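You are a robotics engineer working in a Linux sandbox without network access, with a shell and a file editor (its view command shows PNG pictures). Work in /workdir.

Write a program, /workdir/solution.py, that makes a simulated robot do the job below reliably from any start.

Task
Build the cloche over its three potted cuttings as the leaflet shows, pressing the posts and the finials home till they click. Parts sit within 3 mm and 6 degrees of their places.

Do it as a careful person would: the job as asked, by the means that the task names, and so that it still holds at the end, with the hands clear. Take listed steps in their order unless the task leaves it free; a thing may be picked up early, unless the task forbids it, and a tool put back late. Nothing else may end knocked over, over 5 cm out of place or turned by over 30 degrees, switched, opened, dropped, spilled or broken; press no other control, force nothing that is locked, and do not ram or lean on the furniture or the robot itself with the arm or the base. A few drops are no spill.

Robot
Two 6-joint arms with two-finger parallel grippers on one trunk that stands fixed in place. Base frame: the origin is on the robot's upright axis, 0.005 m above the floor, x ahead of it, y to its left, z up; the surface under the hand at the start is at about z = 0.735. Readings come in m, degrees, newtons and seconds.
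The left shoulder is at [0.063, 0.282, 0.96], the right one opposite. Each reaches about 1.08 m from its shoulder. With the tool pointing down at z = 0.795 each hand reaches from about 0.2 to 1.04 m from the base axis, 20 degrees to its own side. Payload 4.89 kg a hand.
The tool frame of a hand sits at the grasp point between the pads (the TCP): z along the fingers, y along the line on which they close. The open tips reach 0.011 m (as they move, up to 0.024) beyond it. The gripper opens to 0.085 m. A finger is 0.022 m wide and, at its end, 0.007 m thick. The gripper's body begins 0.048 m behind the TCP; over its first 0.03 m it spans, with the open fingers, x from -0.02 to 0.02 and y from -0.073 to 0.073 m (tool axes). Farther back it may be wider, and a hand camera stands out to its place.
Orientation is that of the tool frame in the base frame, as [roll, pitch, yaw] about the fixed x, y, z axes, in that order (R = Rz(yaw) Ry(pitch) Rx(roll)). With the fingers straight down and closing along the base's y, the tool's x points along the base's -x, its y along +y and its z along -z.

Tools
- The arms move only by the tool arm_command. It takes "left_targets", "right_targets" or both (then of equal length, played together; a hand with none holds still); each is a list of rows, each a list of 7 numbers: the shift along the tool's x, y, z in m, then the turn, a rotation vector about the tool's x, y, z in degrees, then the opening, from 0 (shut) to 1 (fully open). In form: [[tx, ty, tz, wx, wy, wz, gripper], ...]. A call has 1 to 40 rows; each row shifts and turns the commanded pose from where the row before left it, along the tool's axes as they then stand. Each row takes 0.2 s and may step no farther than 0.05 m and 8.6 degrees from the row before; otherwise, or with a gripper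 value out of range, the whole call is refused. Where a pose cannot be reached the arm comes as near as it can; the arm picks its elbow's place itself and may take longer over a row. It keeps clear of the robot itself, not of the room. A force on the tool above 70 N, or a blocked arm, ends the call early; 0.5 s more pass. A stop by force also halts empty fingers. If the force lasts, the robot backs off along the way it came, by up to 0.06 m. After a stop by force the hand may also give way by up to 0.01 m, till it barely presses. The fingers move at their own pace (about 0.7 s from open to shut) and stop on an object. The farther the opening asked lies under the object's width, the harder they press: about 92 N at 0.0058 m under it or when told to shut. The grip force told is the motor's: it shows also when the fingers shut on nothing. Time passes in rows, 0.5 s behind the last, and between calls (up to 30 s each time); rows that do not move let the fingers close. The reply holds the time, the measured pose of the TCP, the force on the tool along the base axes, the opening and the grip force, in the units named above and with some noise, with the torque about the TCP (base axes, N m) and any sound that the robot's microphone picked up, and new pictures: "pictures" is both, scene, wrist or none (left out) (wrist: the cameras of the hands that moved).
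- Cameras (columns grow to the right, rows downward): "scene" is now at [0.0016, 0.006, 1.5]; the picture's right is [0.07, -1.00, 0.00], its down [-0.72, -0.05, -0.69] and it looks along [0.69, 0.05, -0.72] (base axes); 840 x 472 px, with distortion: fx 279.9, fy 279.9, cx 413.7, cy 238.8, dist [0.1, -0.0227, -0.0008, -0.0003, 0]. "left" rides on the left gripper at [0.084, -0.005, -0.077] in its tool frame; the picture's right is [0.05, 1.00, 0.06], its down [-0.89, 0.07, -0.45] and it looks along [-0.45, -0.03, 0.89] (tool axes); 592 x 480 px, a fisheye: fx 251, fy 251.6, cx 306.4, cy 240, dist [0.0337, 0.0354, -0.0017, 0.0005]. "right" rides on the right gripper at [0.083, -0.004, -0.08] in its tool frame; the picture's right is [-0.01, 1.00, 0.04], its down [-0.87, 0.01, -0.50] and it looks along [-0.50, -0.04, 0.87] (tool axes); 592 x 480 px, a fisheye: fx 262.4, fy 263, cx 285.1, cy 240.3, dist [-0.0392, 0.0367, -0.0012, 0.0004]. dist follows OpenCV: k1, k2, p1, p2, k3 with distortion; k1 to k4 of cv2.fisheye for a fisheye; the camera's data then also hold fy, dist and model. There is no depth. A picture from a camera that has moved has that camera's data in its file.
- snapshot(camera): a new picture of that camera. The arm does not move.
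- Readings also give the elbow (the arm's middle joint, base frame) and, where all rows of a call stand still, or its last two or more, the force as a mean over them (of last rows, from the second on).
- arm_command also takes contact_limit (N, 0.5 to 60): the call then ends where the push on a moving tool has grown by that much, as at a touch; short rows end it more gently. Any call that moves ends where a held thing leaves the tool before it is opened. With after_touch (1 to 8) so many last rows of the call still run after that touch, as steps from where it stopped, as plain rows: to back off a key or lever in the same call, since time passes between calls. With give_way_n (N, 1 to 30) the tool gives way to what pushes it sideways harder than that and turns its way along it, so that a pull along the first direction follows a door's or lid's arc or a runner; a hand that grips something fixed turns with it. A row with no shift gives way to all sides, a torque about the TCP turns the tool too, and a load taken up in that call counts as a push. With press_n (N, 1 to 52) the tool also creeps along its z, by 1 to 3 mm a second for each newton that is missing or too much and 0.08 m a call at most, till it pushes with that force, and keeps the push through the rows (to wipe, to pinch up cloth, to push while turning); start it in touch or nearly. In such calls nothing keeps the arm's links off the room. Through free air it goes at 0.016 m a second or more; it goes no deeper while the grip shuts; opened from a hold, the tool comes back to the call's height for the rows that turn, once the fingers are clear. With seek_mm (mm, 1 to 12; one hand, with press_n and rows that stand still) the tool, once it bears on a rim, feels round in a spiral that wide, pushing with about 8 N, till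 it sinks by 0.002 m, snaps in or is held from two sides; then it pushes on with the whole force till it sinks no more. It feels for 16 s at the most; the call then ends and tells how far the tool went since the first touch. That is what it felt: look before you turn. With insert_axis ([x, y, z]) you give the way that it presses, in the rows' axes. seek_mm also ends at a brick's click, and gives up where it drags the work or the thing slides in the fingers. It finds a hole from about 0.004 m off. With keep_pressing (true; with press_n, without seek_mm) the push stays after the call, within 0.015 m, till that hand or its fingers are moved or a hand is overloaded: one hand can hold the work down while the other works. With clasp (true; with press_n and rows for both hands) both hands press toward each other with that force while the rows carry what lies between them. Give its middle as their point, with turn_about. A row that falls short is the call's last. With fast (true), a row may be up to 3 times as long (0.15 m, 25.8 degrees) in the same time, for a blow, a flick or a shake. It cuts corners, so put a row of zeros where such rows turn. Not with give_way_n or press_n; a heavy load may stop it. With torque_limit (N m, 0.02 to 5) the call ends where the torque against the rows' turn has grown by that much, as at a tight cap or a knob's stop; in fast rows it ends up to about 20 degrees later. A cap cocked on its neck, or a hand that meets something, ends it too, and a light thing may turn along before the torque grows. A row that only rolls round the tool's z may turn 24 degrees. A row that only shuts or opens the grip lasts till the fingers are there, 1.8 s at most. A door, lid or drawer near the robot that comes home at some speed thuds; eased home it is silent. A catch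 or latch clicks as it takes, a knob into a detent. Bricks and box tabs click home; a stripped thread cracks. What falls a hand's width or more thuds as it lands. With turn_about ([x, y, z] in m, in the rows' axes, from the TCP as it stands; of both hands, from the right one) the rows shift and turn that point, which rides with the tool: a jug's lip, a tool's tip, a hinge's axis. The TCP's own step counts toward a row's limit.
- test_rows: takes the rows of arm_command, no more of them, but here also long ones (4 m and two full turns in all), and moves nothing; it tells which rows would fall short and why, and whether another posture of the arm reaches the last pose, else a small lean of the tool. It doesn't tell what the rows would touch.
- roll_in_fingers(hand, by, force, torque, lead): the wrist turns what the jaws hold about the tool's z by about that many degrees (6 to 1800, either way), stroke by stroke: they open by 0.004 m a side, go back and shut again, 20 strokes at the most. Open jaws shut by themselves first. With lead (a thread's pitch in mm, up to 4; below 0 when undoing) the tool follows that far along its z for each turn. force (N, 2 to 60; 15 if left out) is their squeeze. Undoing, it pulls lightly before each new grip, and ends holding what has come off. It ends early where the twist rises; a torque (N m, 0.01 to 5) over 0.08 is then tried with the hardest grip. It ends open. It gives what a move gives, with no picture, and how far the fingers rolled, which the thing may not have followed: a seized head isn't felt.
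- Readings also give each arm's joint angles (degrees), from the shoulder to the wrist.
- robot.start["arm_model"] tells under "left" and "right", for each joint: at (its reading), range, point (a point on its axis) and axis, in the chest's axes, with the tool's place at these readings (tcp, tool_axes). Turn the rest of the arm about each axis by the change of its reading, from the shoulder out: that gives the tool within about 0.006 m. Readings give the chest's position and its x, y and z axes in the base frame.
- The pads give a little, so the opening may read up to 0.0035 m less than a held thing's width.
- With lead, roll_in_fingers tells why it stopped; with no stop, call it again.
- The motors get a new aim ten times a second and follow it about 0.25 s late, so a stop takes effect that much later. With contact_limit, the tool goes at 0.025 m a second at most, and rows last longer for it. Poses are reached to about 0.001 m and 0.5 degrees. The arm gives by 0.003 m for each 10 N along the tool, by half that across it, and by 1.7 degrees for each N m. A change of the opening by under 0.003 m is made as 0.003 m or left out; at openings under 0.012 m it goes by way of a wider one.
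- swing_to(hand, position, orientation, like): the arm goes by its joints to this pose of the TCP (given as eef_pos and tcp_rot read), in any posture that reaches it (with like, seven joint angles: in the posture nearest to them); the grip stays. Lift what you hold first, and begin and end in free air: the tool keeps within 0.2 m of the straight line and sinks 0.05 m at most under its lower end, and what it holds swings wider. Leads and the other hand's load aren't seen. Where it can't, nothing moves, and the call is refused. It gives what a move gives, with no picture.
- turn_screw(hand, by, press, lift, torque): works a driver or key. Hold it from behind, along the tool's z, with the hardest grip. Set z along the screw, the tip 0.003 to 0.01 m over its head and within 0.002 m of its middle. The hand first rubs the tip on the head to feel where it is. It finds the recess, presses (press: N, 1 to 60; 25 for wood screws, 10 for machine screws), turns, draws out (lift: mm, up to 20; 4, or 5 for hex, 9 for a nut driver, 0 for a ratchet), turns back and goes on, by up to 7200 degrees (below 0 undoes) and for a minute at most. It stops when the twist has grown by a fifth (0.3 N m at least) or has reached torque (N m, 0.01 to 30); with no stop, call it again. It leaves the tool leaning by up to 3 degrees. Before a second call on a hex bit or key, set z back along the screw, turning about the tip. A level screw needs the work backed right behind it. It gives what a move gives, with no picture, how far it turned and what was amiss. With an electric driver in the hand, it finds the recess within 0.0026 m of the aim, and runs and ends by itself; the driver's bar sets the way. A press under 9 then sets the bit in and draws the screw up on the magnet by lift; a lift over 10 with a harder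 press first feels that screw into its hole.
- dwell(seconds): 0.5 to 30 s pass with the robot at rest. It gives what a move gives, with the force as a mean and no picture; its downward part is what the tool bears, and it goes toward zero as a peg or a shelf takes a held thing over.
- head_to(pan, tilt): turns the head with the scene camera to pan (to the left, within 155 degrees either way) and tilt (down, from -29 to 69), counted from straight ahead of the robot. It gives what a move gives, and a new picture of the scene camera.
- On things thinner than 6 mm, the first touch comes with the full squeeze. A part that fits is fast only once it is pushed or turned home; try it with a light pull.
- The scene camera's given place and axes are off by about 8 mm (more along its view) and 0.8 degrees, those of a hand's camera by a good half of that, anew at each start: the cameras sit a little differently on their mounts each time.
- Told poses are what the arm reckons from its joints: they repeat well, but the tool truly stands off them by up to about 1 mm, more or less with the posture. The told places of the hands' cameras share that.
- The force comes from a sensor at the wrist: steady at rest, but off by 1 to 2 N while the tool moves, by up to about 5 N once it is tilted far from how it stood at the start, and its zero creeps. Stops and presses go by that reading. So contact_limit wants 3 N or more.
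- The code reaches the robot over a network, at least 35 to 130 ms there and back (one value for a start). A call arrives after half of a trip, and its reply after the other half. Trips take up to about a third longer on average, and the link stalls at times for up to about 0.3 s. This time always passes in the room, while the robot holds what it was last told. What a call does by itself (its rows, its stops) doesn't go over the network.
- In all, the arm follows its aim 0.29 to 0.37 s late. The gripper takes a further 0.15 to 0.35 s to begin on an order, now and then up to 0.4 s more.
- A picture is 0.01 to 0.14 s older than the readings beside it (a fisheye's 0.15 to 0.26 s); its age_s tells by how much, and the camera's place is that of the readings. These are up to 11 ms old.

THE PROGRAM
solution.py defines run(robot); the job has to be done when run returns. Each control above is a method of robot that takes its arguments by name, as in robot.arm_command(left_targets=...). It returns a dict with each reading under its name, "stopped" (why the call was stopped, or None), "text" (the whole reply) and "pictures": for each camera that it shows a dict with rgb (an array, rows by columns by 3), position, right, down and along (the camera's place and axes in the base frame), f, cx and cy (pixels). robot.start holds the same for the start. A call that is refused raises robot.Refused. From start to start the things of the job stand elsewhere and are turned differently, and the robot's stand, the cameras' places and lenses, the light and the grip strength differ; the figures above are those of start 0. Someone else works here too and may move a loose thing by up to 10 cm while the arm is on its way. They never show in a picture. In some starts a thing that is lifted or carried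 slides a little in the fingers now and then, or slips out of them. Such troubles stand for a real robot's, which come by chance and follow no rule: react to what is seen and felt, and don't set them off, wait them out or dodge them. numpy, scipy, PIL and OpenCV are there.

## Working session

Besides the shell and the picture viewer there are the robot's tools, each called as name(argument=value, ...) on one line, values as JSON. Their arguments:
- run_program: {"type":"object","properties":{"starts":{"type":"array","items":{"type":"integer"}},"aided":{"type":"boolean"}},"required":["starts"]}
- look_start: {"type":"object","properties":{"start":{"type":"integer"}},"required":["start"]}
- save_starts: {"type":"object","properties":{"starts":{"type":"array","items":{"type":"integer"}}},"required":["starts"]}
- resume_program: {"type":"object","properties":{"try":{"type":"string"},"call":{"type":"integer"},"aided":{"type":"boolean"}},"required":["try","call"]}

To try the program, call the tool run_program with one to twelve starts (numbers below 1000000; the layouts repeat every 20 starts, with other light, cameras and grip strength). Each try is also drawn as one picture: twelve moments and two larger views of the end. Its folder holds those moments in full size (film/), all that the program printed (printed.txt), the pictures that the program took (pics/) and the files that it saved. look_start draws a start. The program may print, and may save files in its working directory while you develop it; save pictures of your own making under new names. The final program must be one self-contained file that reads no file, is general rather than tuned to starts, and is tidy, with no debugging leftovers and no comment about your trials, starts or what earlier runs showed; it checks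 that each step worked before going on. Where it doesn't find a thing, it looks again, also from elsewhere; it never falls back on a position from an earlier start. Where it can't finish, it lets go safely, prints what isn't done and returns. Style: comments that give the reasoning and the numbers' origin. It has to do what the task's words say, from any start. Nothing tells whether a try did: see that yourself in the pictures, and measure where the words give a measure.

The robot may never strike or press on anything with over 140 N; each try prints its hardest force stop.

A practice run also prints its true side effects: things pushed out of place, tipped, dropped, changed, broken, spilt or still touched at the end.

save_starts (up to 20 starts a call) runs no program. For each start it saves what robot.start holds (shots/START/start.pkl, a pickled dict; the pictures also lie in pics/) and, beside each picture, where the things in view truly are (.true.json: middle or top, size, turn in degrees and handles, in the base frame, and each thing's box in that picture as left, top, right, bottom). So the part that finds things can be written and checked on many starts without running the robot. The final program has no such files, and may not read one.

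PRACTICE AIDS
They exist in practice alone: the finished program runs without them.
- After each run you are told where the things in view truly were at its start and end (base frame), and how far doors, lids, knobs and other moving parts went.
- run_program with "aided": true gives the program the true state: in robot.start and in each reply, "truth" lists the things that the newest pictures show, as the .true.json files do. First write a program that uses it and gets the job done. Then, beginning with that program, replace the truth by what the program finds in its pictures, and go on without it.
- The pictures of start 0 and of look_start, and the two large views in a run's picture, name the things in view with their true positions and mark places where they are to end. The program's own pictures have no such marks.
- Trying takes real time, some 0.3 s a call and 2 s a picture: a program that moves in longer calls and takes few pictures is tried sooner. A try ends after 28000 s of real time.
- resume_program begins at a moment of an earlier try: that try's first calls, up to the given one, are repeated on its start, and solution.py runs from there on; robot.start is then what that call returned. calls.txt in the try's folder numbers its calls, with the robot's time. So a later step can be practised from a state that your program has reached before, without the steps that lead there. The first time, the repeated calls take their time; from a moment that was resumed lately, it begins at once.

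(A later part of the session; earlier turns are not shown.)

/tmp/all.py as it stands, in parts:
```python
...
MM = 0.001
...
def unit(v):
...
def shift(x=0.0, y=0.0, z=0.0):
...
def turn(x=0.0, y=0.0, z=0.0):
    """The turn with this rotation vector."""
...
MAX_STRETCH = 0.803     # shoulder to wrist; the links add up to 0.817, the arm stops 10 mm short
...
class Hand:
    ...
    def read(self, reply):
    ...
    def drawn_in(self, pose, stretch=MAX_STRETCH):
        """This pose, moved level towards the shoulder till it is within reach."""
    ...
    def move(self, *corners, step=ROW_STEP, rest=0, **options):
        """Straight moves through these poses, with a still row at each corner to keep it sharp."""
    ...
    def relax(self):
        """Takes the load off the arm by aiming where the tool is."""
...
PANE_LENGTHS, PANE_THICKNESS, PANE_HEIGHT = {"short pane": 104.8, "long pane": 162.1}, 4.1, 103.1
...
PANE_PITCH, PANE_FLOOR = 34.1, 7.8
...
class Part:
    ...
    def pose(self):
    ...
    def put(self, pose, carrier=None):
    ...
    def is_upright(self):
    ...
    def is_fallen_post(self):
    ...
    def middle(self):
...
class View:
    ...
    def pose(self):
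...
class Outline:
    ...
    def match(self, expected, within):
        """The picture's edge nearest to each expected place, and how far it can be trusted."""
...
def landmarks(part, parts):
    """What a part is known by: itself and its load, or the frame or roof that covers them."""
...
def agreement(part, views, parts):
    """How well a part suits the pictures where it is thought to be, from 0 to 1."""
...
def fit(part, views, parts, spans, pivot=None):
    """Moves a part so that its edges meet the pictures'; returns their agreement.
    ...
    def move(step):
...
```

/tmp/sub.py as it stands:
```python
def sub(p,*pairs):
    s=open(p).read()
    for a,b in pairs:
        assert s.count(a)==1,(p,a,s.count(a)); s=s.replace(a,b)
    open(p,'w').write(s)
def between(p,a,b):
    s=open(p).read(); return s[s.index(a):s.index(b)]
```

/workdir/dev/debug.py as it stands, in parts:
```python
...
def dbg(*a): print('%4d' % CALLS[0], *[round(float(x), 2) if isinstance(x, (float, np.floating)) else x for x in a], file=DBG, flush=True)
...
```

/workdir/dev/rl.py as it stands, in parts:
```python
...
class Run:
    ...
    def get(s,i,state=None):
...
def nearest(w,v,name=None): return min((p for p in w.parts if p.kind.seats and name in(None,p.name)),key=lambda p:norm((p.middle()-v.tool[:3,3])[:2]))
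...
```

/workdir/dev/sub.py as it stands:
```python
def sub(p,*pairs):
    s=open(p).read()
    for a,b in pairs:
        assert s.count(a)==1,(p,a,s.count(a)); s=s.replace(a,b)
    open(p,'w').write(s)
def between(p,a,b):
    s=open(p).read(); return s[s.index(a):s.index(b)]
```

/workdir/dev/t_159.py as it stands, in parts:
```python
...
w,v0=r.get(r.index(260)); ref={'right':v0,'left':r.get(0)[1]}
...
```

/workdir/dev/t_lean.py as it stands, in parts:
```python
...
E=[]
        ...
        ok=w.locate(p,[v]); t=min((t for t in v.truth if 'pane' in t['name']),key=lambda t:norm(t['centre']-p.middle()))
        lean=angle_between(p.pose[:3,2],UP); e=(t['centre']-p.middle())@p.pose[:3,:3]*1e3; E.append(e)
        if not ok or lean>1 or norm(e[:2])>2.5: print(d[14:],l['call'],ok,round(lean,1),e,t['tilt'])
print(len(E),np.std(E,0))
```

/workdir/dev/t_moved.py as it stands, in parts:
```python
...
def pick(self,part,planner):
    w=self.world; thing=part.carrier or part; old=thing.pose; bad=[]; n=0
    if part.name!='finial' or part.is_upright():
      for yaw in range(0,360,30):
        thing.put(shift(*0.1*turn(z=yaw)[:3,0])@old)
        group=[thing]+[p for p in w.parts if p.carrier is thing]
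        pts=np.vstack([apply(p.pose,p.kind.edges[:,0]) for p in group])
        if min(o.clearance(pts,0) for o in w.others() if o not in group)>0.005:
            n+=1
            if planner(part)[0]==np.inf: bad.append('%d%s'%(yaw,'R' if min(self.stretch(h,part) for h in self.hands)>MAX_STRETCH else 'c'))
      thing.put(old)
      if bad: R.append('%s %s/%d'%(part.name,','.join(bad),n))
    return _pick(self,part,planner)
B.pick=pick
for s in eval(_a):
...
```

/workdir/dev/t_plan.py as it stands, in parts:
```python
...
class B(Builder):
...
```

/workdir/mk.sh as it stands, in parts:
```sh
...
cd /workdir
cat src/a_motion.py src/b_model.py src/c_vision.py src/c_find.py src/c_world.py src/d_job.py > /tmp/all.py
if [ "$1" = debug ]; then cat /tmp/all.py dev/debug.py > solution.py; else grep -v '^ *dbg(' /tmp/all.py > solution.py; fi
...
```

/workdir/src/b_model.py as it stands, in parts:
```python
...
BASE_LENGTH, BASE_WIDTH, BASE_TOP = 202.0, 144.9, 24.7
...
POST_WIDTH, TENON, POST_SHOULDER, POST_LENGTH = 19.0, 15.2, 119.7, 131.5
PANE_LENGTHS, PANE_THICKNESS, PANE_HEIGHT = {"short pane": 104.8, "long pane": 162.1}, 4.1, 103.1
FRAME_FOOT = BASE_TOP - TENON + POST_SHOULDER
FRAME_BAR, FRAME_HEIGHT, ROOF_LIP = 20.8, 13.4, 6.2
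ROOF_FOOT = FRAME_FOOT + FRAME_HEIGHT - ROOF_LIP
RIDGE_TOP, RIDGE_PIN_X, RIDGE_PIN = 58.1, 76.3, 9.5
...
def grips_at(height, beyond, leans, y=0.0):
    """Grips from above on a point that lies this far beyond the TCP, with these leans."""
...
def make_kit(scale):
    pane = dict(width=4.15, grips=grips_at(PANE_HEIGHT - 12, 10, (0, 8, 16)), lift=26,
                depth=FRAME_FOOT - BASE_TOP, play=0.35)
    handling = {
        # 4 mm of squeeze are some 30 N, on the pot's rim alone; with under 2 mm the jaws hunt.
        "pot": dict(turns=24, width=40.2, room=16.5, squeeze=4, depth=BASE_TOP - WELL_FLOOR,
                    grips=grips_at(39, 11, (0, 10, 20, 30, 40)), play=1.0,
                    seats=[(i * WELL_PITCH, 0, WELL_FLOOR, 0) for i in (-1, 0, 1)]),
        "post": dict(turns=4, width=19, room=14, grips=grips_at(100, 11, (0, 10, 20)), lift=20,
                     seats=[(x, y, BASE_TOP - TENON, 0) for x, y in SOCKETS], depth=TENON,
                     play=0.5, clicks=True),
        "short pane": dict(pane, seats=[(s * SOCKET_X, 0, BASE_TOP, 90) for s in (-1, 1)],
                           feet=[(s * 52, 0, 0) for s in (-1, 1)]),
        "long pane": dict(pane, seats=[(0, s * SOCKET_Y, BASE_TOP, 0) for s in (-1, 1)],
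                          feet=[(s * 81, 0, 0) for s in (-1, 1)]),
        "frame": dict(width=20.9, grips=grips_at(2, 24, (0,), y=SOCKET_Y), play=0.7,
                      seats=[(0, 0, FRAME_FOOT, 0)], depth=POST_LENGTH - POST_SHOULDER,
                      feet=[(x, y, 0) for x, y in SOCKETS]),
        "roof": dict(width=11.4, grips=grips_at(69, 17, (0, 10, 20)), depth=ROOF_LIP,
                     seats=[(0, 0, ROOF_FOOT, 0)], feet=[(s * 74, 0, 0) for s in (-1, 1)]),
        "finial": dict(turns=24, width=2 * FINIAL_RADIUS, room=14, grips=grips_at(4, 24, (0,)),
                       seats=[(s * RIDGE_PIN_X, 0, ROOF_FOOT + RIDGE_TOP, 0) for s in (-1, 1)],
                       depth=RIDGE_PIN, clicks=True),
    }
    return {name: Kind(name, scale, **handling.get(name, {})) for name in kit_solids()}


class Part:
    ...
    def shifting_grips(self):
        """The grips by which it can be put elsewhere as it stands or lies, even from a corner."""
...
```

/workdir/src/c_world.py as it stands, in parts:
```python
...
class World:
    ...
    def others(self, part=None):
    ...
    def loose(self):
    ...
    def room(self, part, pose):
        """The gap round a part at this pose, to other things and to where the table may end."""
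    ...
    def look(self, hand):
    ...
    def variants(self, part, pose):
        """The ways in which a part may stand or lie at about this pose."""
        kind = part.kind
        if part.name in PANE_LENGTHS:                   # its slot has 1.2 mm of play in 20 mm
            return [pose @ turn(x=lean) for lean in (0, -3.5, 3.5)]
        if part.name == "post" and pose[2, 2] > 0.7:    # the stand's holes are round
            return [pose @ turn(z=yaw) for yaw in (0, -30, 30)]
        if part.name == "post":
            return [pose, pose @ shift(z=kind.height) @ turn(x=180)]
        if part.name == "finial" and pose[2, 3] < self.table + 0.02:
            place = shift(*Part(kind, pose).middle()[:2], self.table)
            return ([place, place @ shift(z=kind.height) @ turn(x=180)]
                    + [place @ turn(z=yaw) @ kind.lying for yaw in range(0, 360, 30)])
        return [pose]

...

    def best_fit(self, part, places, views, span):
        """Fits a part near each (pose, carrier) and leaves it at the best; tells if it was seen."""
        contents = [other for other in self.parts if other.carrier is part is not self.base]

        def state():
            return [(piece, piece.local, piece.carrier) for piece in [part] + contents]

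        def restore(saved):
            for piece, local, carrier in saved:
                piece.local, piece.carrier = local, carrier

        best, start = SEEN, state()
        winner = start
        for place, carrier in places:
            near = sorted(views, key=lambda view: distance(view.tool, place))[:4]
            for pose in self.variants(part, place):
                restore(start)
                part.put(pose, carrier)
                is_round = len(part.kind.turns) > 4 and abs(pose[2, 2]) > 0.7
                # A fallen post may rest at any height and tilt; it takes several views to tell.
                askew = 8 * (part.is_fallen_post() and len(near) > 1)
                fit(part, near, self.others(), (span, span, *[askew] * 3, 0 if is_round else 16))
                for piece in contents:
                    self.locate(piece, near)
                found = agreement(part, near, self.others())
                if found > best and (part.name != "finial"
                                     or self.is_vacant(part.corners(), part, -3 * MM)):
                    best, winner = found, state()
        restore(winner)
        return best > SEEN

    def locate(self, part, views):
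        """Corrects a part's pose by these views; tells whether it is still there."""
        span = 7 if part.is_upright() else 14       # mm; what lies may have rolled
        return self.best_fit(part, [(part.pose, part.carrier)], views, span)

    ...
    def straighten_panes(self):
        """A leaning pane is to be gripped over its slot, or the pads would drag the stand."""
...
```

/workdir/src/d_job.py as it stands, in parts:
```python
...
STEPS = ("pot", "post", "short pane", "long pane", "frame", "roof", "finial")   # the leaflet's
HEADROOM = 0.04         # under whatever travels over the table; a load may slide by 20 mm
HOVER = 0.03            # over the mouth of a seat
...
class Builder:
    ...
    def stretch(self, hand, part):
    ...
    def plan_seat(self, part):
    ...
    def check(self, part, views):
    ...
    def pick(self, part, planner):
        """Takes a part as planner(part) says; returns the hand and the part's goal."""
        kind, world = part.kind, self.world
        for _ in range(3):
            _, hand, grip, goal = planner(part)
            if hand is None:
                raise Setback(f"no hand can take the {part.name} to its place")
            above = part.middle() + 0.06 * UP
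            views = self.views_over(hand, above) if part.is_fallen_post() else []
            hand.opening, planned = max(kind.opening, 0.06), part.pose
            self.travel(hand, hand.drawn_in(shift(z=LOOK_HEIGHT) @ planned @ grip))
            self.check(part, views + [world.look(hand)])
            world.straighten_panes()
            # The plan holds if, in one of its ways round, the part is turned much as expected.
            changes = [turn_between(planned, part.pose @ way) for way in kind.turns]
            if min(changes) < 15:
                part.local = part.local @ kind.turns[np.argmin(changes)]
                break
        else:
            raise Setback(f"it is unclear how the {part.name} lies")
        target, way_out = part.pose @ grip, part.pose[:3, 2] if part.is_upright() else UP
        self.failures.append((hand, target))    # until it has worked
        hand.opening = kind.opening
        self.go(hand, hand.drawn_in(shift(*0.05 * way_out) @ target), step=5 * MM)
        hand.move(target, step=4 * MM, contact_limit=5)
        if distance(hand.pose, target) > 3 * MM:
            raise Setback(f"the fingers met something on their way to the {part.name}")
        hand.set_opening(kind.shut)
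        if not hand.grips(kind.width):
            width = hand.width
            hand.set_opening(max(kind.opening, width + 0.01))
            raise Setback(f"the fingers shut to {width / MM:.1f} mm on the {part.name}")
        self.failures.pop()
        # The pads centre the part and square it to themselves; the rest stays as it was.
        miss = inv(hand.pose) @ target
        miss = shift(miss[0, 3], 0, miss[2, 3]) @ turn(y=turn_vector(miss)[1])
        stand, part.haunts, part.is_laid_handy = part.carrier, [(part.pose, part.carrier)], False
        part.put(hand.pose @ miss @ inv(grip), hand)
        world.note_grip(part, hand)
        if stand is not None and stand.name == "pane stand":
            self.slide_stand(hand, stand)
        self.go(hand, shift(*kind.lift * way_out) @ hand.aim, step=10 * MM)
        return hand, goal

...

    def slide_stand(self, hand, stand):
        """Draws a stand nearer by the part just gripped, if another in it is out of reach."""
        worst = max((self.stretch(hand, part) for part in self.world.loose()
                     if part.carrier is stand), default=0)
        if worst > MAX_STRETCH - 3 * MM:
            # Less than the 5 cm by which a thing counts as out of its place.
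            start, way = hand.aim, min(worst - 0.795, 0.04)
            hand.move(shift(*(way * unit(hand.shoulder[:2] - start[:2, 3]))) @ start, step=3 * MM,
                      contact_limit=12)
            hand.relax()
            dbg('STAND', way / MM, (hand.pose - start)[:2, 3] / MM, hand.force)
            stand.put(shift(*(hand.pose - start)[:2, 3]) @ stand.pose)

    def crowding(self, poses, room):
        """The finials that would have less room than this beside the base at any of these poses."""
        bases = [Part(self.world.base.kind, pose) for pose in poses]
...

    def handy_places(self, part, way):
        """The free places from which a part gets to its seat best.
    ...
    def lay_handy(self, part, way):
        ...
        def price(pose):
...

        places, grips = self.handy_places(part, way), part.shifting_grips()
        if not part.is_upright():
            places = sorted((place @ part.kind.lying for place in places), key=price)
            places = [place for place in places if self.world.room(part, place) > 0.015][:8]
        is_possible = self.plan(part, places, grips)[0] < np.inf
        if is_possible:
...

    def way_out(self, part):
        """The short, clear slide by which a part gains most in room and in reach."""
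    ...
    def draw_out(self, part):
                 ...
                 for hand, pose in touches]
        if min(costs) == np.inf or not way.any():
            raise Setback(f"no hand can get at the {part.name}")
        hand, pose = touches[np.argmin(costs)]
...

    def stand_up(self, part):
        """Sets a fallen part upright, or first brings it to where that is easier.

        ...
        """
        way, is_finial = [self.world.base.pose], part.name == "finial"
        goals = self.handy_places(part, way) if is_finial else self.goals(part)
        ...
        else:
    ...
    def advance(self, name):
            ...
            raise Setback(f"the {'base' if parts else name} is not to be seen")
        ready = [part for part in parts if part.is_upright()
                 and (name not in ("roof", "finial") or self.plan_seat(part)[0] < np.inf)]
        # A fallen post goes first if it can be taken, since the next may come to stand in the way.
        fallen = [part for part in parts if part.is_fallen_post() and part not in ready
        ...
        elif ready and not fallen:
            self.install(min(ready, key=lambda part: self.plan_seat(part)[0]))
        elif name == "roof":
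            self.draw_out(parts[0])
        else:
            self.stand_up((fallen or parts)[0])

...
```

```bash
cd /workdir; export OMP_NUM_THREADS=1; python - <<'E'
exec(open('dev/sub.py').read())
sub('src/c_world.py',
('''        if part.name in PANE_LENGTHS:                   # its slot has 1.2 mm of play in 20 mm
            return [pose @ turn(x=lean) for lean in (0, -3.5, 3.5)]
''',''),
('''                is_round = len(part.kind.turns) > 4 and abs(pose[2, 2]) > 0.7
                # A fallen post may rest at any height and tilt; it takes several views to tell.
                askew = 8 * (part.is_fallen_post() and len(near) > 1)
                fit(part, near, self.others(), (span, span, *[askew] * 3, 0 if is_round else 16))
''','''                self.adjust(part, near, span)
'''),
('''    def best_fit(self, part, places, views, span):
''','''    def adjust(self, part, views, span):
        """Fits a part to these views, in the ways in which it is free to move."""
        if part.name in PANE_LENGTHS:       # it slides along its slot, and leans across it
            fit(part, views, self.others(), (span, 3, 0, 3.5, 0, 6), part.pose)
        else:
            is_round = len(part.kind.turns) > 4 and abs(part.pose[2, 2]) > 0.7
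            # A fallen post may rest at any height and tilt; it takes several views to tell.
            askew = 8 * (part.is_fallen_post() and len(views) > 1)
            fit(part, views, self.others(), (span, span, *[askew] * 3, 0 if is_round else 16))

    def best_fit(self, part, places, views, span):
'''))
sub('dev/t_lean.py',("e=(t['centre']-p.middle())@p.pose[:3,:3]*1e3; E.append(e)","a=agreement(p,[v],w.others()); w.straighten_panes(); e=(t['centre']-p.middle())@p.pose[:3,:3]*1e3; E.append([*e,lean,a])"),("lean>1 ","lean>1.5 "),("np.std(E,0)","np.std(E,0),np.mean(E,0),np.min(E,0)"))
E
./mk.sh debug; python dev/t_lean.py; python dev/t_159.py | sed 's/array//g; s/np.float64//g' | sed -n 4,9p; cat dev/t_survey.py
```

```text
1864 solution.py
017_start22 384 True 1.7 [-0.28  1.41  1.12] 3
017_start27 219 True 1.9 [ 1.19 -4.41  0.34] 0
017_start32 211 True 0.8 [-1.11  2.31 -0.39] 0
021_start61 224 True 1.1 [ 0.46  2.66 -0.44] 0
021_start61 246 True 1.5 [ 0.08  3.33 -0.44] 0
021_start62 298 True 1.3 [-1.18 -2.27  1.67] 0
021_start62 319 True 2.1 [-0.92 -0.69  1.67] 5
021_start68 217 True 1.3 [-0.93  2.44  0.74] 0
028_start43 214 True 1.3 [ 0.3  -2.58  0.91] 0
122 [0.64 1.1  0.62 0.41 0.07] [-0.06  0.1   0.47  0.42  0.73] [-1.62 -4.41 -0.49  0.    0.49]
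False
59 [ 872.98 -250.61] [(([ 889.45, -246.04,  743.08]), (-74.5), (0.2)), (([ 922.27, -236.94,  743.08]), (-74.4), (0.29))]
False
68 [ 872.98 -250.61] [(([ 889.45, -246.04,  743.08]), (-74.5), (0.1)), (([ 922.27, -236.94,  743.08]), (-74.4), (0.29))]
True
ov [ 869.79 -253.1 ] [(([ 886.79, -248.32,  743.08]), (-74.6), (0.69)), (([ 918.99, -239.56,  743.08]), (-74.6), (0.63))]
from rl import *
from t_cal2 import truescale
import os
np.set_printoptions(precision=1)
def surveyed(d):
    r=Run(d); w=r.get(8)[0]; A=[r.get(i,8)[1] for i in range(20)]
    for v in A: v.hand=w.hands[v.hand.side=='right']
    f='/tmp/cal_%s.pkl'%d
    if os.path.exists(f):
        ok,s,p,ms=pickle.load(open(f,'rb')); w.unpack(s); w.base.put(p); w.table=p[2,3]
        for h,m in zip(w.hands,ms): h.mount=m
    else:
        ok=w.measure(A[8:],A[:8]); pickle.dump((ok,w.scale,w.base.pose,[h.mount for h in w.hands]),open(f,'wb'))
    return r,w,A,ok
if __name__=='__main__':
  for d in sys.argv[1:]:
    r,w,A,ok=surveyed(d); V=A[:8]
    q=np.percentile([agreement(w.base,[v],[w.base]) for v in A[8:]],20)
    t0=time.time(); w.take_stock(V); T=sum((v.truth for v in V),[]); o=[]; worst=0
    for p in w.parts:
        C=[t for t in T if NAMES.get(t['name'])==p.name]
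        if C: worst=max(worst,min(norm(t['centre']-p.middle()) for t in C)*1e3)
        if p.carrier is None: o.append('%s %.2f'%(p.name[:3],agreement(p,sorted(V,key=lambda v:distance(v.tool,p.pose))[:4],w.others())))
    print(d,ok,'%.2f %+.2f'%(q,100*(w.scale-truescale(r))),*o,'worst %.1f'%worst,flush=True)
```

```bash
cd /workdir; export OMP_NUM_THREADS=1; cp /tmp/src_v4/c_world.py src/c_world.py; python - <<'E'
exec(open('dev/sub.py').read())
p='src/d_job.py'
sub('src/c_world.py',
('''        span = 7 if part.is_upright() else 14       # mm; what lies may have rolled
''','''        # In mm. What lies may have rolled, and a pane's top leans by up to 6 mm in the stand.
        span = 14 if not part.is_upright() else 11 if part.name in PANE_LENGTHS else 7
'''))
sub(p,('''            world.straighten_panes()
''',''),('self.slide_stand(hand, stand)','self.slide_stand(hand, part, stand)'),
(between(p,'    def slide_stand(','    def crowding('),'''    def slide_stand(self, hand, pane, stand):
        """Draws the stand nearer by the pane just gripped, if another in it is out of reach.

        Where the pane leant in its slot, the pads have dragged the stand under it. That is
        undone, so that the stand stays within the 5 cm that a thing may be out of its place.
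        """
        start, pitch = hand.aim, PANE_PITCH * self.world.scale * MM
        dragged = ((inv(stand.pose) @ pane.pose)[1, 3] % pitch - pitch / 2) * stand.pose[:2, 1]
        worst = max((self.stretch(hand, part) for part in self.world.loose()
                     if part.carrier is stand), default=0)
        nearer = min(worst - 0.792, 0.04) if worst > MAX_STRETCH - 3 * MM else 0
        way = nearer * unit(hand.shoulder[:2] - start[:2, 3]) - dragged
        dbg('dragged', dragged / MM)
        if norm(way) > 4 * MM:
            hand.move(hand.drawn_in(shift(*way) @ start), step=3 * MM, contact_limit=12)
            hand.relax()
            dbg('STAND', way / MM, (hand.pose - start)[:2, 3] / MM, hand.force)
            stand.put(shift(*dragged + (hand.pose - start)[:2, 3]) @ stand.pose)

'''))
sub('dev/t_lean.py',("w.straighten_panes();","pt=PANE_PITCH*w.scale*MM; lean=abs(p.local[1,3]%pt-pt/2)*1e3;"),("lean>1.5","lean>3"))
E
./mk.sh debug; python dev/t_lean.py; python dev/t_159.py | sed 's/array//g; s/np.float64//g' | sed -n 4,9p; sed -i 's/else 11 if/else 7 if/' /tmp/all.py;  python dev/t_lean.py | tail -1; ./mk.sh debug
```

```text
1856 solution.py
017_start22 384 True 4.9 [-1.11 -1.71  1.12] 3
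021_start62 319 True 9.2 [-0.9  -4.5   1.67] 5
122 [0.65 0.69 0.62 1.07 0.07] [-0.06 -0.1   0.47  0.77  0.72] [-1.66 -4.5  -0.49  0.01  0.48]
True
59 [ 872.98 -250.61] [(([ 880.36, -249.79,  743.08]), (-74.6), (0.63)), (([ 922.27, -236.94,  743.08]), (-74.4), (0.29))]
True
68 [ 872.98 -250.61] [(([ 880.87, -251.42,  743.08]), (-74.5), (0.59)), (([ 922.27, -236.94,  743.08]), (-74.4), (0.29))]
True
ov [ 869.79 -253.1 ] [(([ 880.72, -249.79,  743.08]), (-74.6), (0.54)), (([ 919.02, -239.56,  743.08]), (-74.6), (0.63))]
122 [0.64 0.69 0.62 1.07 0.07] [-0.06 -0.1   0.47  0.77  0.72] [-1.65 -4.5  -0.49  0.01  0.48]
1856 solution.py
```

```bash
cd /workdir; export OMP_NUM_THREADS=1; python - <<'E'
exec(open('dev/sub.py').read())
p='src/d_job.py'
sub(p,('''        stand, part.haunts, part.is_laid_handy = part.carrier, [(part.pose, part.carrier)], False
''','''        stand = part.carrier
'''),
('''            self.slide_stand(hand, part, stand)
''','''            self.slide_stand(hand, part, stand)
        part.haunts, part.is_laid_handy = [(part.pose, stand)], False
'''),
('''        places, grips = self.handy_places(part, way), part.shifting_grips()
        if not part.is_upright():
            places = sorted((place @ part.kind.lying for place in places), key=price)
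            places = [place for place in places if self.world.room(part, place) > 0.015][:8]
''','''        grips, attitude = part.shifting_grips(), shift() if part.is_upright() else part.kind.lying
        places = [place @ attitude for place in self.handy_places(part, way)
                  if self.world.room(part, place @ attitude) > 0.015]
        if not part.is_upright():
            places = sorted(places, key=price)[:8]
'''),
('''        if min(costs) == np.inf or not way.any():
''','''        if min(costs) == np.inf or not way.any() or part.name == "pot":     # it would be crushed
'''),
(between(p,'    def stand_up(self, part):','        way, is_finial ='),'''    def retrieve(self, part):
        """Deals with a part that lies or is hard to take; if need be, it is moved first.

        A post goes straight into its socket. A finial is stood on the table, since only
        a grip from above can press it home.
        """
'''),
('''        ready = [part for part in parts if part.is_upright()
                 and (name not in ("roof", "finial") or self.plan_seat(part)[0] < np.inf)]
''','''        costs = {part: self.plan_seat(part)[0] for part in parts if part.is_upright()}
        ready = [part for part in costs if costs[part] < np.inf or name not in MOVABLE]
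'''),
('min(ready, key=lambda part: self.plan_seat(part)[0])','min(ready, key=costs.get)'),
('''        elif name == "roof":
            self.draw_out(parts[0])
''',''),('self.stand_up(','self.retrieve('),
('''HEADROOM = 0.04 ''','''MOVABLE = ("pot", "roof", "finial")     # what may be stood elsewhere for a better grip
HEADROOM = 0.04 '''))
sub('src/b_model.py',('(0, 10, 20, 30, 40)','range(0, 61, 10)'))
s=open('dev/t_moved.py').read()
s=s.replace("if part.name!='finial' or part.is_upright():","if part.name in MOVABLE and part.is_upright() and not BUSY and planner==self.plan_seat:")
s=s.replace("bad.append('%d%s'%(yaw,'R' if min(self.stretch(h,part) for h in self.hands)>MAX_STRETCH else 'c'))","""
                BUSY.append(1); tag=''; fl=part.is_laid_handy; part.is_laid_handy=False
                try:
                    for _ in range(4):
                        D.clear(); self.retrieve(part); tag+='d' if D else 'm'
                        if planner(part)[0]<np.inf: break
                    else: tag+='!LOOP'
                except (Setback,GiveUp): tag+='!FAIL'
                bad.append('%d%s'%(yaw,tag)); BUSY.pop(); part.is_laid_handy=fl""")
s=s.replace("B.pick=pick","""B.pick=pick; BUSY=[]; D=[]
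class Done(Exception): pass
def travel(self,*a): raise Done()
def draw_out(self,part):
    try: Builder.draw_out(self,part)
    except Done: part.put(shift(*0.9*self.way_out(part))@part.pose); D.append(1)
B.travel=travel; B.draw_out=draw_out""")
open('dev/t_moved.py','w').write(s)
E
./mk.sh debug; cd dev; (python t_moved.py '[0,4,5,8,11,14]' > /tmp/m1.txt 2>&1 &) ; timeout 560 python t_moved.py '[15,16,18,19]' > /tmp/m2.txt; sleep 15; cat /tmp/m1.txt /tmp/m2.txt
```

```text
1857 solution.py
0 roof 0!FAIL,30!FAIL,60!FAIL,330!FAIL/12; finial 300m,330m/12
4 roof 0d,30d,300d,330d/11; finial 30m/9
5 finial 60m,90m/12
8 finial 0m/12
11 finial 330m/10; finial 90m,120m,180m/9
15 roof 0d,330d/12
16 pot 0m,30m/6; roof 0d,30d,60d,330d/10; finial 0m,30m,240m,270m,300m,330m/12
18 roof 0d,30d/12; finial 0m,30m,270m,300m,330m/12
19 pot 0m,30m,60m,330!FAIL/7; finial 0m,30m,60m/9; finial 180m/8
```

```bash
cd /workdir; export OMP_NUM_THREADS=1; python - <<'E'
exec(open('dev/sub.py').read())
sub('src/b_model.py',('''        "roof": dict(width=11.4, grips=grips_at(69, 17, (0, 10, 20)), depth=ROOF_LIP,
                     seats=[(0, 0, ROOF_FOOT, 0)], feet=[(s * 74, 0, 0) for s in (-1, 1)]),
''','''        "roof": dict(width=11.4, grips=grips_at(69, 17, (0, 10, 20)) + grips_at(72, 17, (30, 40)),
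                     seats=[(0, 0, ROOF_FOOT, 0)], depth=ROOF_LIP,
                     feet=[(s * 74, 0, 0) for s in (-1, 1)]),
'''))
E
./mk.sh debug; cd dev; python t_moved.py '[0]'; cd ..; python dev/mkres.py 032_start156 323 'w.take_stock(b.overview(0)); b.may_slide=False'
```

```text
1858 solution.py
0 finial 300m,330m/12
1858 solution.py
```

resume_program(try="031_start156", call=336, aided=true)

```text
start 156: the program ran to its end; ended at 973 s after 166 calls; force stops 0; side effects: none; picture: runs/033_start156/film.png
truly, at the start (base frame, m): cloche base middle [0.793, 0.09, 0.745], turned -75.0 degrees; potted coleus cutting middle [0.641, 0.138, 0.775], turned -178.0 degrees; potted coleus cutting middle [0.887, -0.068, 0.775], turned -8.0 degrees; potted coleus cutting middle [0.624, 0.027, 0.775], turned -41.0 degrees; short acrylic pane middle [0.848, 0.332, 0.791], turned 93.0 degrees; short acrylic pane middle [0.882, 0.334, 0.791], turned 93.0 degrees; long acrylic pane middle [0.916, 0.336, 0.791], turned 93.0 degrees; long acrylic pane middle [0.95, 0.338, 0.791], turned 93.0 degrees; cloche top frame middle [0.673, -0.185, 0.739], turned -98.0 degrees; cloche roof middle [0.882, -0.226, 0.771], turned 105.0 degrees; grooved post middle [0.731, 0.46, 0.805], turned 29.0 degrees; grooved post middle [0.737, 0.413, 0.805], turned 86.0 degrees; grooved post middle [0.742, 0.366, 0.805], turned 17.0 degrees; grooved post middle [0.747, 0.319, 0.805], turned -152.0 degrees; brass finial middle [0.737, -0.33, 0.74], turned -137.0 degrees; brass finial middle [0.677, -0.318, 0.74], turned -82.0 degrees
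truly, at the end (base frame, m): cloche base middle [0.732, 0.07, 0.745], turned -75.0 degrees; potted coleus cutting middle [0.719, 0.117, 0.782], turned 152.0 degrees; potted coleus cutting middle [0.732, 0.071, 0.782], turned 67.0 degrees; potted coleus cutting middle [0.746, 0.023, 0.782], turned -71.0 degrees; short acrylic pane middle [0.71, 0.152, 0.809], turned 15.0 degrees; short acrylic pane middle [0.755, -0.013, 0.809], turned 15.0 degrees; long acrylic pane middle [0.788, 0.084, 0.809], turned -75.0 degrees; long acrylic pane middle [0.677, 0.056, 0.809], turned -75.0 degrees; cloche top frame middle [0.733, 0.071, 0.868], turned -75.0 degrees; cloche roof middle [0.734, 0.072, 0.907], turned -75.0 degrees; grooved post middle [0.699, -0.027, 0.808], turned 15.0 degrees; grooved post middle [0.655, 0.138, 0.808], turned 15.0 degrees; grooved post middle [0.765, 0.167, 0.808], turned 105.0 degrees; grooved post middle [0.809, 0.002, 0.808], turned -164.0 degrees; brass finial middle [0.714, 0.145, 0.941], turned -17.0 degrees; brass finial middle [0.753, -0.002, 0.941], turned -75.0 degrees
Setback: the base is not where it was.
The cloche is built.
```

```bash
cd /workdir; grep -v "stock [^rb]\|push" runs/033_start156/dbg.txt | head -24 | cut -c1-150
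```

```text
 340 stock base [732.   71.2 731.2] 0.71 err [ 0.  -1.2  1.8] yaw 0.1 tilt 0
 340 stock roof [ 951.3 -156.1  731.2] 0.66 err [0.7 1.1 1.8] yaw -0.2 tilt 0
 340 stand cost roof inf
 342 DRAW [-60.   0.   0.] [ 0.4 -0.1  0. ] [-0.1 -1.6 -2.4] 20.0
 343 DRAWN [1.  0.3 0.7] [-60.   -2.4  -2.9]
 345 locate roof True 0.59 moved [ 4.3 -1.2] err [ 0.5 -0.3  1.8] yaw 0.2 tilt 0
 349 locate base False 0.41 moved [0. 0.] err [ 0.  -1.2  1.8] yaw 0.1 tilt 0
 349 SETBACK the base is not where it was
 369 stock base [731.8  71.3 731.2] 0.7 err [ 0.2 -1.3  1.8] yaw 0.1 tilt 0
 369 stock roof [ 895.5 -160.9  731.2] 0.63 err [0.5 0.9 1.8] yaw 0.2 tilt 0
 373 locate base True 0.44 moved [ 0.9 -1.3] err [-0.8  0.   1.8] yaw -0.0 tilt 0
 375 locate roof True 0.65 moved [0.4 1.4] err [ 0.1 -0.4  1.8] yaw 0.2 tilt 0
 379 grip roof right 11.2 48.8 [ 0.2  0.7 -0. ] [ 0.1 -0.  -0.1] posture 0.78 -0 85 lean 0
 382 held roof 0.39 [ 0.  0. -0.] err [0.9 1.8 0.7] yaw 0.1 tilt 0
 390 touch roof 6.17
 391 held roof 0.35 [0. 0. 0.] err [1.1 1.2 0.6] yaw 0.3 tilt 0
 392   bear 6.17 [ 0.  -0.4  5. ] -0.09
 393   wiggle 0.8 6.28 [-1.6 -0.7  6.2] -0.02
 395 touch roof -0.22
 398 locate base True 0.68 moved [-0.3  0.5] err [-0.5 -0.5  1.8] yaw 0.2 tilt 0
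 398 SET roof True 0.68 err [1.5 0.5 0.8] yaw 0.2 tilt 0
 398 stand cost finial 10.17
 400 locate finial True 0.87 moved [1.2 2.8] err [0.3 0.2 1.2] yaw -0.2 tilt 90
 404 grip finial right 15.2 48.5 [-0.   1.5 -0. ] [0.3 0.  0.1] posture 0.58 -48 41 lean 60
```

```bash
cd /workdir; export OMP_NUM_THREADS=1; for d in runs/02[1-9]_start* runs/032*; do [ -f $d/dbg.txt ] && grep -A1 "SET frame" $d/dbg.txt | tr '\n' ' ' | sed "s|^|${d:5} |; s/yaw [-0-9.]* tilt 0//g; s/moved \[[^]]*\]//; s/ \+/ /g" | cut -c1-130 | grep SET; done; echo; cat runs/02[1-9]*/dbg.txt runs/032*/dbg.txt | grep -E "(locate|SET) .* True 0\.4[0-9]? " | awk '{print $2,$3}' | sort | uniq -c
```

```text
021_start23 355 SET frame True 0.79 err [-0.1 -0.1 1.7] 359 locate base True 0.7 err [ 1.1 -0.2 1.2] 
021_start51 318 SET frame True 0.67 err [ 1.1 -0.7 0.9] 322 locate base True 0.7 err [0.6 0.3 0.3] 
021_start53 351 SET frame True 0.78 err [-0.7 0.5 1. ] 356 locate base True 0.57 err [-0.5 0.2 1.2] 
021_start61 338 SET frame True 0.7 err [ 0.2 -0.3 0.4] 342 locate base True 0.56 err [ 0.3 -0.8 0.5] 
021_start62 366 SET frame True 0.8 err [-0. 0.7 2.9] BIG 370 locate base True 0.71 err [1.1 0.5 0.8] 
021_start64 331 SET frame True 0.74 err [-1. 0.1 1. ] 336 locate base True 0.7 err [0.1 0.1 0.4] 
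021_start66 331 SET frame True 0.81 err [-0.3 -0.8 -0.4] 335 locate base True 0.63 err [-0.8 -0.2 0.1] 
021_start68 331 SET frame True 0.7 err [0.2 0.8 2.3] 335 locate base True 0.69 err [0.5 0.6 0.6] 
028_start41 336 SET frame True 0.71 err [ 0.4 -0.6 0.8] 340 locate base True 0.64 err [-0.5 -1.4 0.4] 
028_start43 335 SET frame True 0.72 err [ 0.9 -0.4 1.3] 339 locate base True 0.63 err [ 0.9 -0.6 0.8] 
028_start44 337 SET frame True 0.69 err [ 0. -0.1 0.2] 342 locate base True 0.51 err [-1.1 -0.1 -0.6] 
028_start46 335 SET frame True 0.74 err [-0.8 -0.3 1.1] 339 locate base True 0.66 err [-0.6 -0. 0.1] 
028_start50 323 SET frame True 0.73 err [0.1 0.2 1.5] 327 locate base True 0.66 err [0. 0.4 0.5] 
028_start58 338 SET frame True 0.76 err [ 0.4 -0.1 0.8] 342 locate base True 0.72 err [-0.6 -0.3 0.6] 
032_start156 323 SET frame True 0.54 err [1.4 1.4 2. ] 327 locate base True 0.48 err [0.2 0.2 1.8] 
032_start159 328 SET frame True 0.71 err [ 0.2 0.2 -0. ] 332 locate base True 0.66 err [-0.9 -0.4 -0.3] 

      5 SET long
      2 SET post
     26 SET pot
      4 SET short
      7 locate base
      1 locate frame
      1 locate long
      1 locate post
     12 locate pot
      1 locate short
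```

```bash
cd /workdir; export OMP_NUM_THREADS=1; python - <<'E'
import glob,re,collections,numpy as np
S=collections.defaultdict(list)
for f in sorted(glob.glob('runs/*/dbg.txt')):
    if f[5:8] not in('019','021','023','028','032'): continue
    for l in open(f):
        m=re.match(r'\s*\d+ (locate|SET) ([a-z ]+) (True|False) ([\d.]+)',l)
        if m:
            S[m[1],m[2]].append(float(m[4]))
            if m[3]=='False' and 'BIG' not in l: print(f[5:17],l.strip()[:90])
for k,v in sorted(S.items()): print(k,len(v),np.sort(v)[:8],np.median(v))
E
```

```text
('SET', 'finial') 42 [0.41 0.43 0.43 0.48 0.5  0.53 0.56 0.59] 0.75
('SET', 'frame') 24 [0.54 0.67 0.68 0.69 0.7  0.7  0.7  0.71] 0.735
('SET', 'long pane') 48 [0.37 0.4  0.4  0.47 0.48 0.49 0.49 0.51] 0.595
('SET', 'post') 96 [0.49 0.55 0.57 0.58 0.58 0.59 0.61 0.61] 0.73
('SET', 'pot') 72 [0.2  0.24 0.24 0.24 0.28 0.29 0.29 0.3 ] 0.405
('SET', 'roof') 24 [0.6  0.61 0.62 0.62 0.63 0.63 0.64 0.64] 0.675
('SET', 'short pane') 48 [0.44 0.45 0.47 0.49 0.5  0.51 0.51 0.51] 0.66
('locate', 'base') 708 [0.44 0.45 0.47 0.48 0.49 0.49 0.5  0.5 ] 0.64
('locate', 'finial') 184 [0.01 0.01 0.04 0.48 0.5  0.51 0.52 0.53] 0.79
('locate', 'frame') 24 [0.47 0.6  0.66 0.69 0.7  0.71 0.72 0.73] 0.75
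('locate', 'long pane') 52 [0.48 0.58 0.59 0.6  0.61 0.63 0.65 0.66] 0.735
('locate', 'post') 110 [0.54 0.58 0.59 0.6  0.6  0.6  0.62 0.62] 0.69
('locate', 'pot') 78 [0.45 0.45 0.48 0.48 0.49 0.49 0.49 0.49] 0.57
('locate', 'roof') 24 [0.64 0.64 0.65 0.65 0.65 0.65 0.67 0.67] 0.68
('locate', 'short pane') 50 [0.48 0.5  0.58 0.62 0.64 0.65 0.65 0.65] 0.74
```

```bash
cd /workdir; export OMP_NUM_THREADS=1; cat > dev/t_fz.py <<'E'
exec(open('/workdir/dev/rl.py').read())
Z=[];Pt=[]
for d in sorted(glob.glob('/workdir/runs/0[123][0-9]_start*')):
    if d[14:17] not in ('021','023','028','032'): continue
    r=Run(d); done=False
    for i,l in enumerate(r.L):
        B=[n for n,p,c in l['parts'] if c==0]
        if l['tag']=='view_from' and 'frame' in B and 'roof' not in B and not done:
            done=True; w,v=r.get(i); V=[v,r.get(i+1,i)[1]]; w.locate(w.base,V); a=agreement(w.base,V,w.others()); z=w.base.pose[2,3]
            b=fit(w.base,V,w.others(),(2,2,4,0,0,1)); Z.append((a,b,(w.base.pose[2,3]-z)*1e3))
        if l['tag']=='install' and set(B)=={'pot'}:
            w,v=r.get(i); p=nearest(w,v,'pot'); w.locate(w.base,[v]); Pt.append(fit(p,[v],w.others(),(2.5,2.5,2.5,0,0,0)))
print(np.array(Z).T,np.mean(Z,0)); print(np.sort(Pt))
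E
python dev/t_fz.py
```

```text
[[0.7  0.7  0.57 0.56 0.71 0.7  0.63 0.69 0.64 0.63 0.51 0.66 0.66 0.72 0.48 0.66]
 [0.78 0.75 0.65 0.72 0.77 0.8  0.7  0.76 0.74 0.79 0.71 0.72 0.72 0.76 0.71 0.7 ]
 [0.8  0.64 0.89 1.23 0.68 0.9  0.8  0.76 0.92 1.04 1.48 0.69 0.72 0.54 1.73 0.51]] [0.64 0.74 0.9 ]
[0.46 0.47 0.47 0.48 0.5  0.5  0.5  0.5  0.51 0.51 0.52 0.52 0.52 0.53 0.53 0.53 0.53 0.53 0.54 0.54 0.54 0.54 0.54 0.54 0.54 0.54 0.55 0.55 0.55 0.56 0.56 0.56 0.56 0.57 0.57 0.57 0.57 0.57 0.59
 0.59 0.59 0.6  0.63 0.63 0.63 0.64 0.66 0.66]
```

```bash
cd /workdir; export OMP_NUM_THREADS=1; cat > dev/t_fz2.py <<'E'
exec(open('/workdir/dev/rl.py').read())
S={}
dz=np.array([-.8,-.4,0,.4,.8,1.2])
for d in sorted(glob.glob('/workdir/runs/0[123][0-9]_start*')):
    if d[14:17] not in ('021','028','032'): continue
    r=Run(d)
    for i,l in enumerate(r.L):
        B=[n for n,p,c in l['parts'] if c==0]
        if l['tag'] in('install','set_in') and 'frame' in B and not any(n=='roof' and isinstance(c,str) for n,p,c in l['parts']):
            row=[]
            for z in dz:
                w,v=r.get(i); c=landmarks(w.base,w.parts)[0]; c.local=shift(z=z*MM)@c.local
                row.append(fit(w.base,[v],w.others(),(3,3,0,0,0,2)))
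            S.setdefault((c.name,l['tag']),[]).append(row)
for k,v in S.items(): print(k,len(v),np.mean(v,0),np.min(v,0))
E
python dev/t_fz2.py; cat runs/02[18]*/dbg.txt runs/032*/dbg.txt | grep -E "touch (frame|roof)" | awk '$4<3{s[$3]+=$4;n[$3]++} END{for(k in s)print k,s[k]/n[k]}'
```

```text
('frame', 'install') 16 [0.61 0.67 0.72 0.75 0.74 0.71] [0.5  0.5  0.54 0.6  0.64 0.59]
('roof', 'install') 43 [0.62 0.63 0.63 0.63 0.62 0.6 ] [0.5  0.5  0.51 0.51 0.51 0.51]
('roof', 'set_in') 27 [0.56 0.57 0.57 0.57 0.56 0.55] [0.45 0.45 0.45 0.45 0.45 0.45]
frame 0.775333
roof 0.133333
```

```bash
cd /workdir; export OMP_NUM_THREADS=1; python - <<'E'
exec(open('dev/sub.py').read())
sub('src/b_model.py',('''FRAME_FOOT = BASE_TOP - TENON + POST_SHOULDER
''',''),('ROOF_FOOT = FRAME_FOOT + FRAME_HEIGHT - ROOF_LIP','FRAME_FOOT, ROOF_FOOT = 129.9, 136.5    # over the table, once they are seated'))
sub('src/d_job.py',
('''        kind, world = part.kind, self.world
        for _ in range(3):
            _, hand, grip, goal = planner(part)
''','''        kind, world, failures = part.kind, self.world, self.failures
        for _ in range(3):
            _, hand, grip, goal = planner(part)
'''),
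('''            self.check(part, views + [world.look(hand)])
''','''            self.failures = failures + [(hand, planned @ grip)]     # until it has worked
            self.check(part, views + [world.look(hand)])
'''),
('''        self.failures.append((hand, target))    # until it has worked
''',''),
('''        self.failures.pop()
''','''        self.failures = failures
'''))
E
./mk.sh debug; sed -n '/    def pick/,/    def lower/p' src/d_job.py | head -30; sed -n '/    def lay_handy/,/    def way_out/p;/    def retrieve/,/    # The steps/p;/    def advance/,/    def add/p' src/d_job.py; cd dev; (python t_plan.py 'range(0,10)' > /tmp/m1.txt 2>&1 &) ; python t_plan.py 'range(10,20)' > /tmp/m2.txt; sleep 10; cat /tmp/m1.txt /tmp/m2.txt
```

```text
1857 solution.py
    def pick(self, part, planner):
        """Takes a part as planner(part) says; returns the hand and the part's goal."""
        kind, world, failures = part.kind, self.world, self.failures
        for _ in range(3):
            _, hand, grip, goal = planner(part)
            if hand is None:
                raise Setback(f"no hand can take the {part.name} to its place")
            above = part.middle() + 0.06 * UP
            views = self.views_over(hand, above) if part.is_fallen_post() else []
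            hand.opening, planned = max(kind.opening, 0.06), part.pose
            self.travel(hand, hand.drawn_in(shift(z=LOOK_HEIGHT) @ planned @ grip))
            self.failures = failures + [(hand, planned @ grip)]     # until it has worked
            self.check(part, views + [world.look(hand)])
            # The plan holds if, in one of its ways round, the part is turned much as expected.
            changes = [turn_between(planned, part.pose @ way) for way in kind.turns]
            if min(changes) < 15:
                part.local = part.local @ kind.turns[np.argmin(changes)]
                break
        else:
            raise Setback(f"it is unclear how the {part.name} lies")
        target, way_out = part.pose @ grip, part.pose[:3, 2] if part.is_upright() else UP
        hand.opening = kind.opening
        self.go(hand, hand.drawn_in(shift(*0.05 * way_out) @ target), step=5 * MM)
        hand.move(target, step=4 * MM, contact_limit=5)
        if distance(hand.pose, target) > 3 * MM:
            raise Setback(f"the fingers met something on their way to the {part.name}")
        hand.set_opening(kind.shut)
        if not hand.grips(kind.width):
            width = hand.width
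            hand.set_opening(max(kind.opening, width + 0.01))
    def lay_handy(self, part, way):
        """Lays a part where a hand has room to lean over it; tells whether that could be done."""
        def price(pose):
            return min(self.cost(hand, pose @ grip, part, LOOK_HEIGHT)
                       for hand in self.hands for grip in part.kind.lying_grips([45])[1:])

        grips, attitude = part.shifting_grips(), shift() if part.is_upright() else part.kind.lying
        places = [place @ attitude for place in self.handy_places(part, way)
                  if self.world.room(part, place @ attitude) > 0.015]
        if not part.is_upright():
            places = sorted(places, key=price)[:8]
        is_possible = self.plan(part, places, grips)[0] < np.inf
        if is_possible:
            self.move_over(part, places, grips)
        part.is_laid_handy = True
        return is_possible

    def way_out(self, part):
    def retrieve(self, part):
        """Deals with a part that lies or is hard to take; if need be, it is moved first.

        A post goes straight into its socket. A finial is stood on the table, since only
        a grip from above can press it home.
        """
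        way, is_finial = [self.world.base.pose], part.name == "finial"
        goals = self.handy_places(part, way) if is_finial else self.goals(part)
        cost = self.plan(part, goals)[0]
        dbg('stand cost', part.name, cost)
        if cost > AWKWARD and not part.is_laid_handy and self.lay_handy(part, way):
            return
        if cost == np.inf:
            part.is_laid_handy = False
            self.draw_out(part)
        elif is_finial:
            self.move_over(part, goals)
        else:
            self.install(part)

    # The steps --------------------------------------------------------------
    def advance(self, name):
        """Does the next thing that this step of the leaflet needs."""
        parts = [part for part in self.world.loose() if part.name == name]
        if not parts or not self.world.base.is_found():
            raise Setback(f"the {'base' if parts else name} is not to be seen")
        costs = {part: self.plan_seat(part)[0] for part in parts if part.is_upright()}
        ready = [part for part in costs if costs[part] < np.inf or name not in MOVABLE]
        # A fallen post goes first if it can be taken, since the next may come to stand in the way.
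        fallen = [part for part in parts if part.is_fallen_post() and part not in ready
                  and self.plan(part, [part.pose], part.shifting_grips())[0] < np.inf]
        way = self.base_way() if name == "post" else []
        # Once the posts stand, the open gripper needs 75 mm beside them.
        crowded = [finial for finial in self.crowding(way, 0.075) if not finial.is_laid_handy]
        if crowded:
            self.lay_handy(crowded[0], way)
        elif ready and not fallen:
            self.install(min(ready, key=costs.get))
        else:
            self.retrieve((fallen or parts)[0])

    def add(self, name):
0 18 pL2 pR4 pL4 PL1 PL1 PL2 PL1 sL5 sL4 lL4 lL1 fR2 rR5 fR10 fR3 fR2 fR10 fL3 13s
1 18 pL2 pR2 pL4 fR1 PL1 PL2 PL1 PL1 sL5 sL2 lL3 lL1 fR2 rR1 fR10 fR3 fR10 fR3 11s
2 18 pL2 pL2 pR2 PL1 PL1 PL1 PL1 sL4 sL4 lL3 lL1 fR2 rR2 fR12 fR3 fR10 fR3 10s
3 18 pL2 pL2 pR2 PL2 PL1 PL4 PL4 sL4 sL4 lL3 lL4 fR2 rR3 fL12 fL3 fR12 fR3 10s
4 18 pL2 pR2 pR4 PL1 [ -9.  -4. -12.] PL1 PR3 PL3 sR6 sR7 lR3 lR2 fR2 rL4 fR10 fR3 fR11 fR3 10s
5 18 pL2 pL2 pL4 PL2 PL1 PL2 PL1 sL4 sL2 lL3 lL1 fL2 rR2 fR10 fR2 fR10 fL2 11s
6 18 pL2 pL2 pR2 PL1 PL1 PL2 PL1 sL4 sL4 lL4 lL1 fR2 rR1 fR12 fR3 fR10 fR3 9s
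7 18 pL2 pL3 pL5 PR1 PL1 PL1 PL1 sL4 sL4 lL3 lL4 fR2 rR2 fR11 fR2 fR11 fR2 9s
8 18 pL2 pL2 pR2 fL4 PL1 PL1 PL2 PL1 sL4 sL4 lL3 lL2 fR2 rR1 fR10 fR3 fL11 fL3 9s
9 18 pR2 pR3 pR3 PL1 [-12.   0. -24.] PL2 PL2 PR1 sL4 sL6 lL4 lL4 fR2 rR1 fR10 fR3 fR10 fR3 17s
10 18 pL2 pR2 pL2 PL1 [-6.  2.  0.] PR2 PL2 PL3 sL4 sL5 lL3 lL3 fR2 rR1 fR10 fR2 fR10 fL3 11s
11 18 pL2 pL2 pL3 PL1 PL2 PL1 PL1 sR5 sL4 lL4 lL2 fL2 rL1 fR10 fR3 fR10 fL3 10s
12 18 pL2 pL2 pL5 PL1 PL2 PL1 PL1 sL4 sL5 lL4 lL1 fR2 rR1 fR12 fR3 fR12 fR3 11s
13 18 pL2 pL2 pL2 fL5 PL2 [-5.  0. 12.] PL1 PL2 PL1 sR4 sR5 lR3 lR3 fR2 rL1 fL11 fL3 fR2 fR10 fR3 13s
14 18 pL2 pL2 pL8 fR1 PL1 [-7.  0.  0.] PL1 PL1 PL2 sL4 sL4 lL4 lL2 fR2 rR2 fR10 fR3 fR10 fL3 10s
15 18 pR2 pR3 pL8 PR1 [-11.  -4. -12.] PL1 PL3 PR5 sR4 sR5 lR3 lR3 fR2 rL3 fR12 fR3 fR10 fR3 9s
16 18 pL2 pL2 pR5 PL2 [-6. -2.  0.] PL1 PL1 PL2 sL4 sL5 lL6 lL9 fR2 rR3 fR11 fR3 fR10 fL5 9s
17 18 pL2 pL2 pL3 PL2 PL2 PL2 PL2 sL4 sL5 lL5 lL4 fR2 rR1 fR10 fR3 fR10 fR3 9s
18 18 pR2 pL2 pL2 PL1 [-8.  2.  0.] PL1 PL2 PL2 sL4 sL4 lL3 lL2 fR2 rR2 fR10 fR3 fR10 fL4 10s
19 18 pL2 pL4 pR8 PL2 [-8.  0. -0.] PL2 PL2 PL1 sR4 sR10 lR7 FAIL:long pane[0.963, 0.827] fL2 rL1 fR11 fR3 fL10 fL3 19s
```

```bash
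cd /workdir; export OMP_NUM_THREADS=1; sed -i 's/"""Lays a part where a hand has room to lean over it; tells whether that could be done."""/"""Puts a part where a hand has room to lean over it; tells whether that could be done."""/' src/d_job.py; grep "SET short" runs/032_start159/dbg.txt; python dev/mkres.py 032_start159 $(grep "SET short" runs/032_start159/dbg.txt | tail -1 | awk '{print $1}') 'w.base.put(shift(.009,.004)@w.base.pose); w.take_stock(b.overview(0)); b.may_slide=False; b.add("long pane"); b.add("long pane"); w.take_stock(b.overview(0))'
```

```text
 229 SET short pane True 0.87 err [-0.4 -0.9  0.1] yaw -0.1 tilt 0
 258 SET short pane True 0.67 err [-0.1 -0.2  0.1] yaw 0.0 tilt 0
1857 solution.py
```

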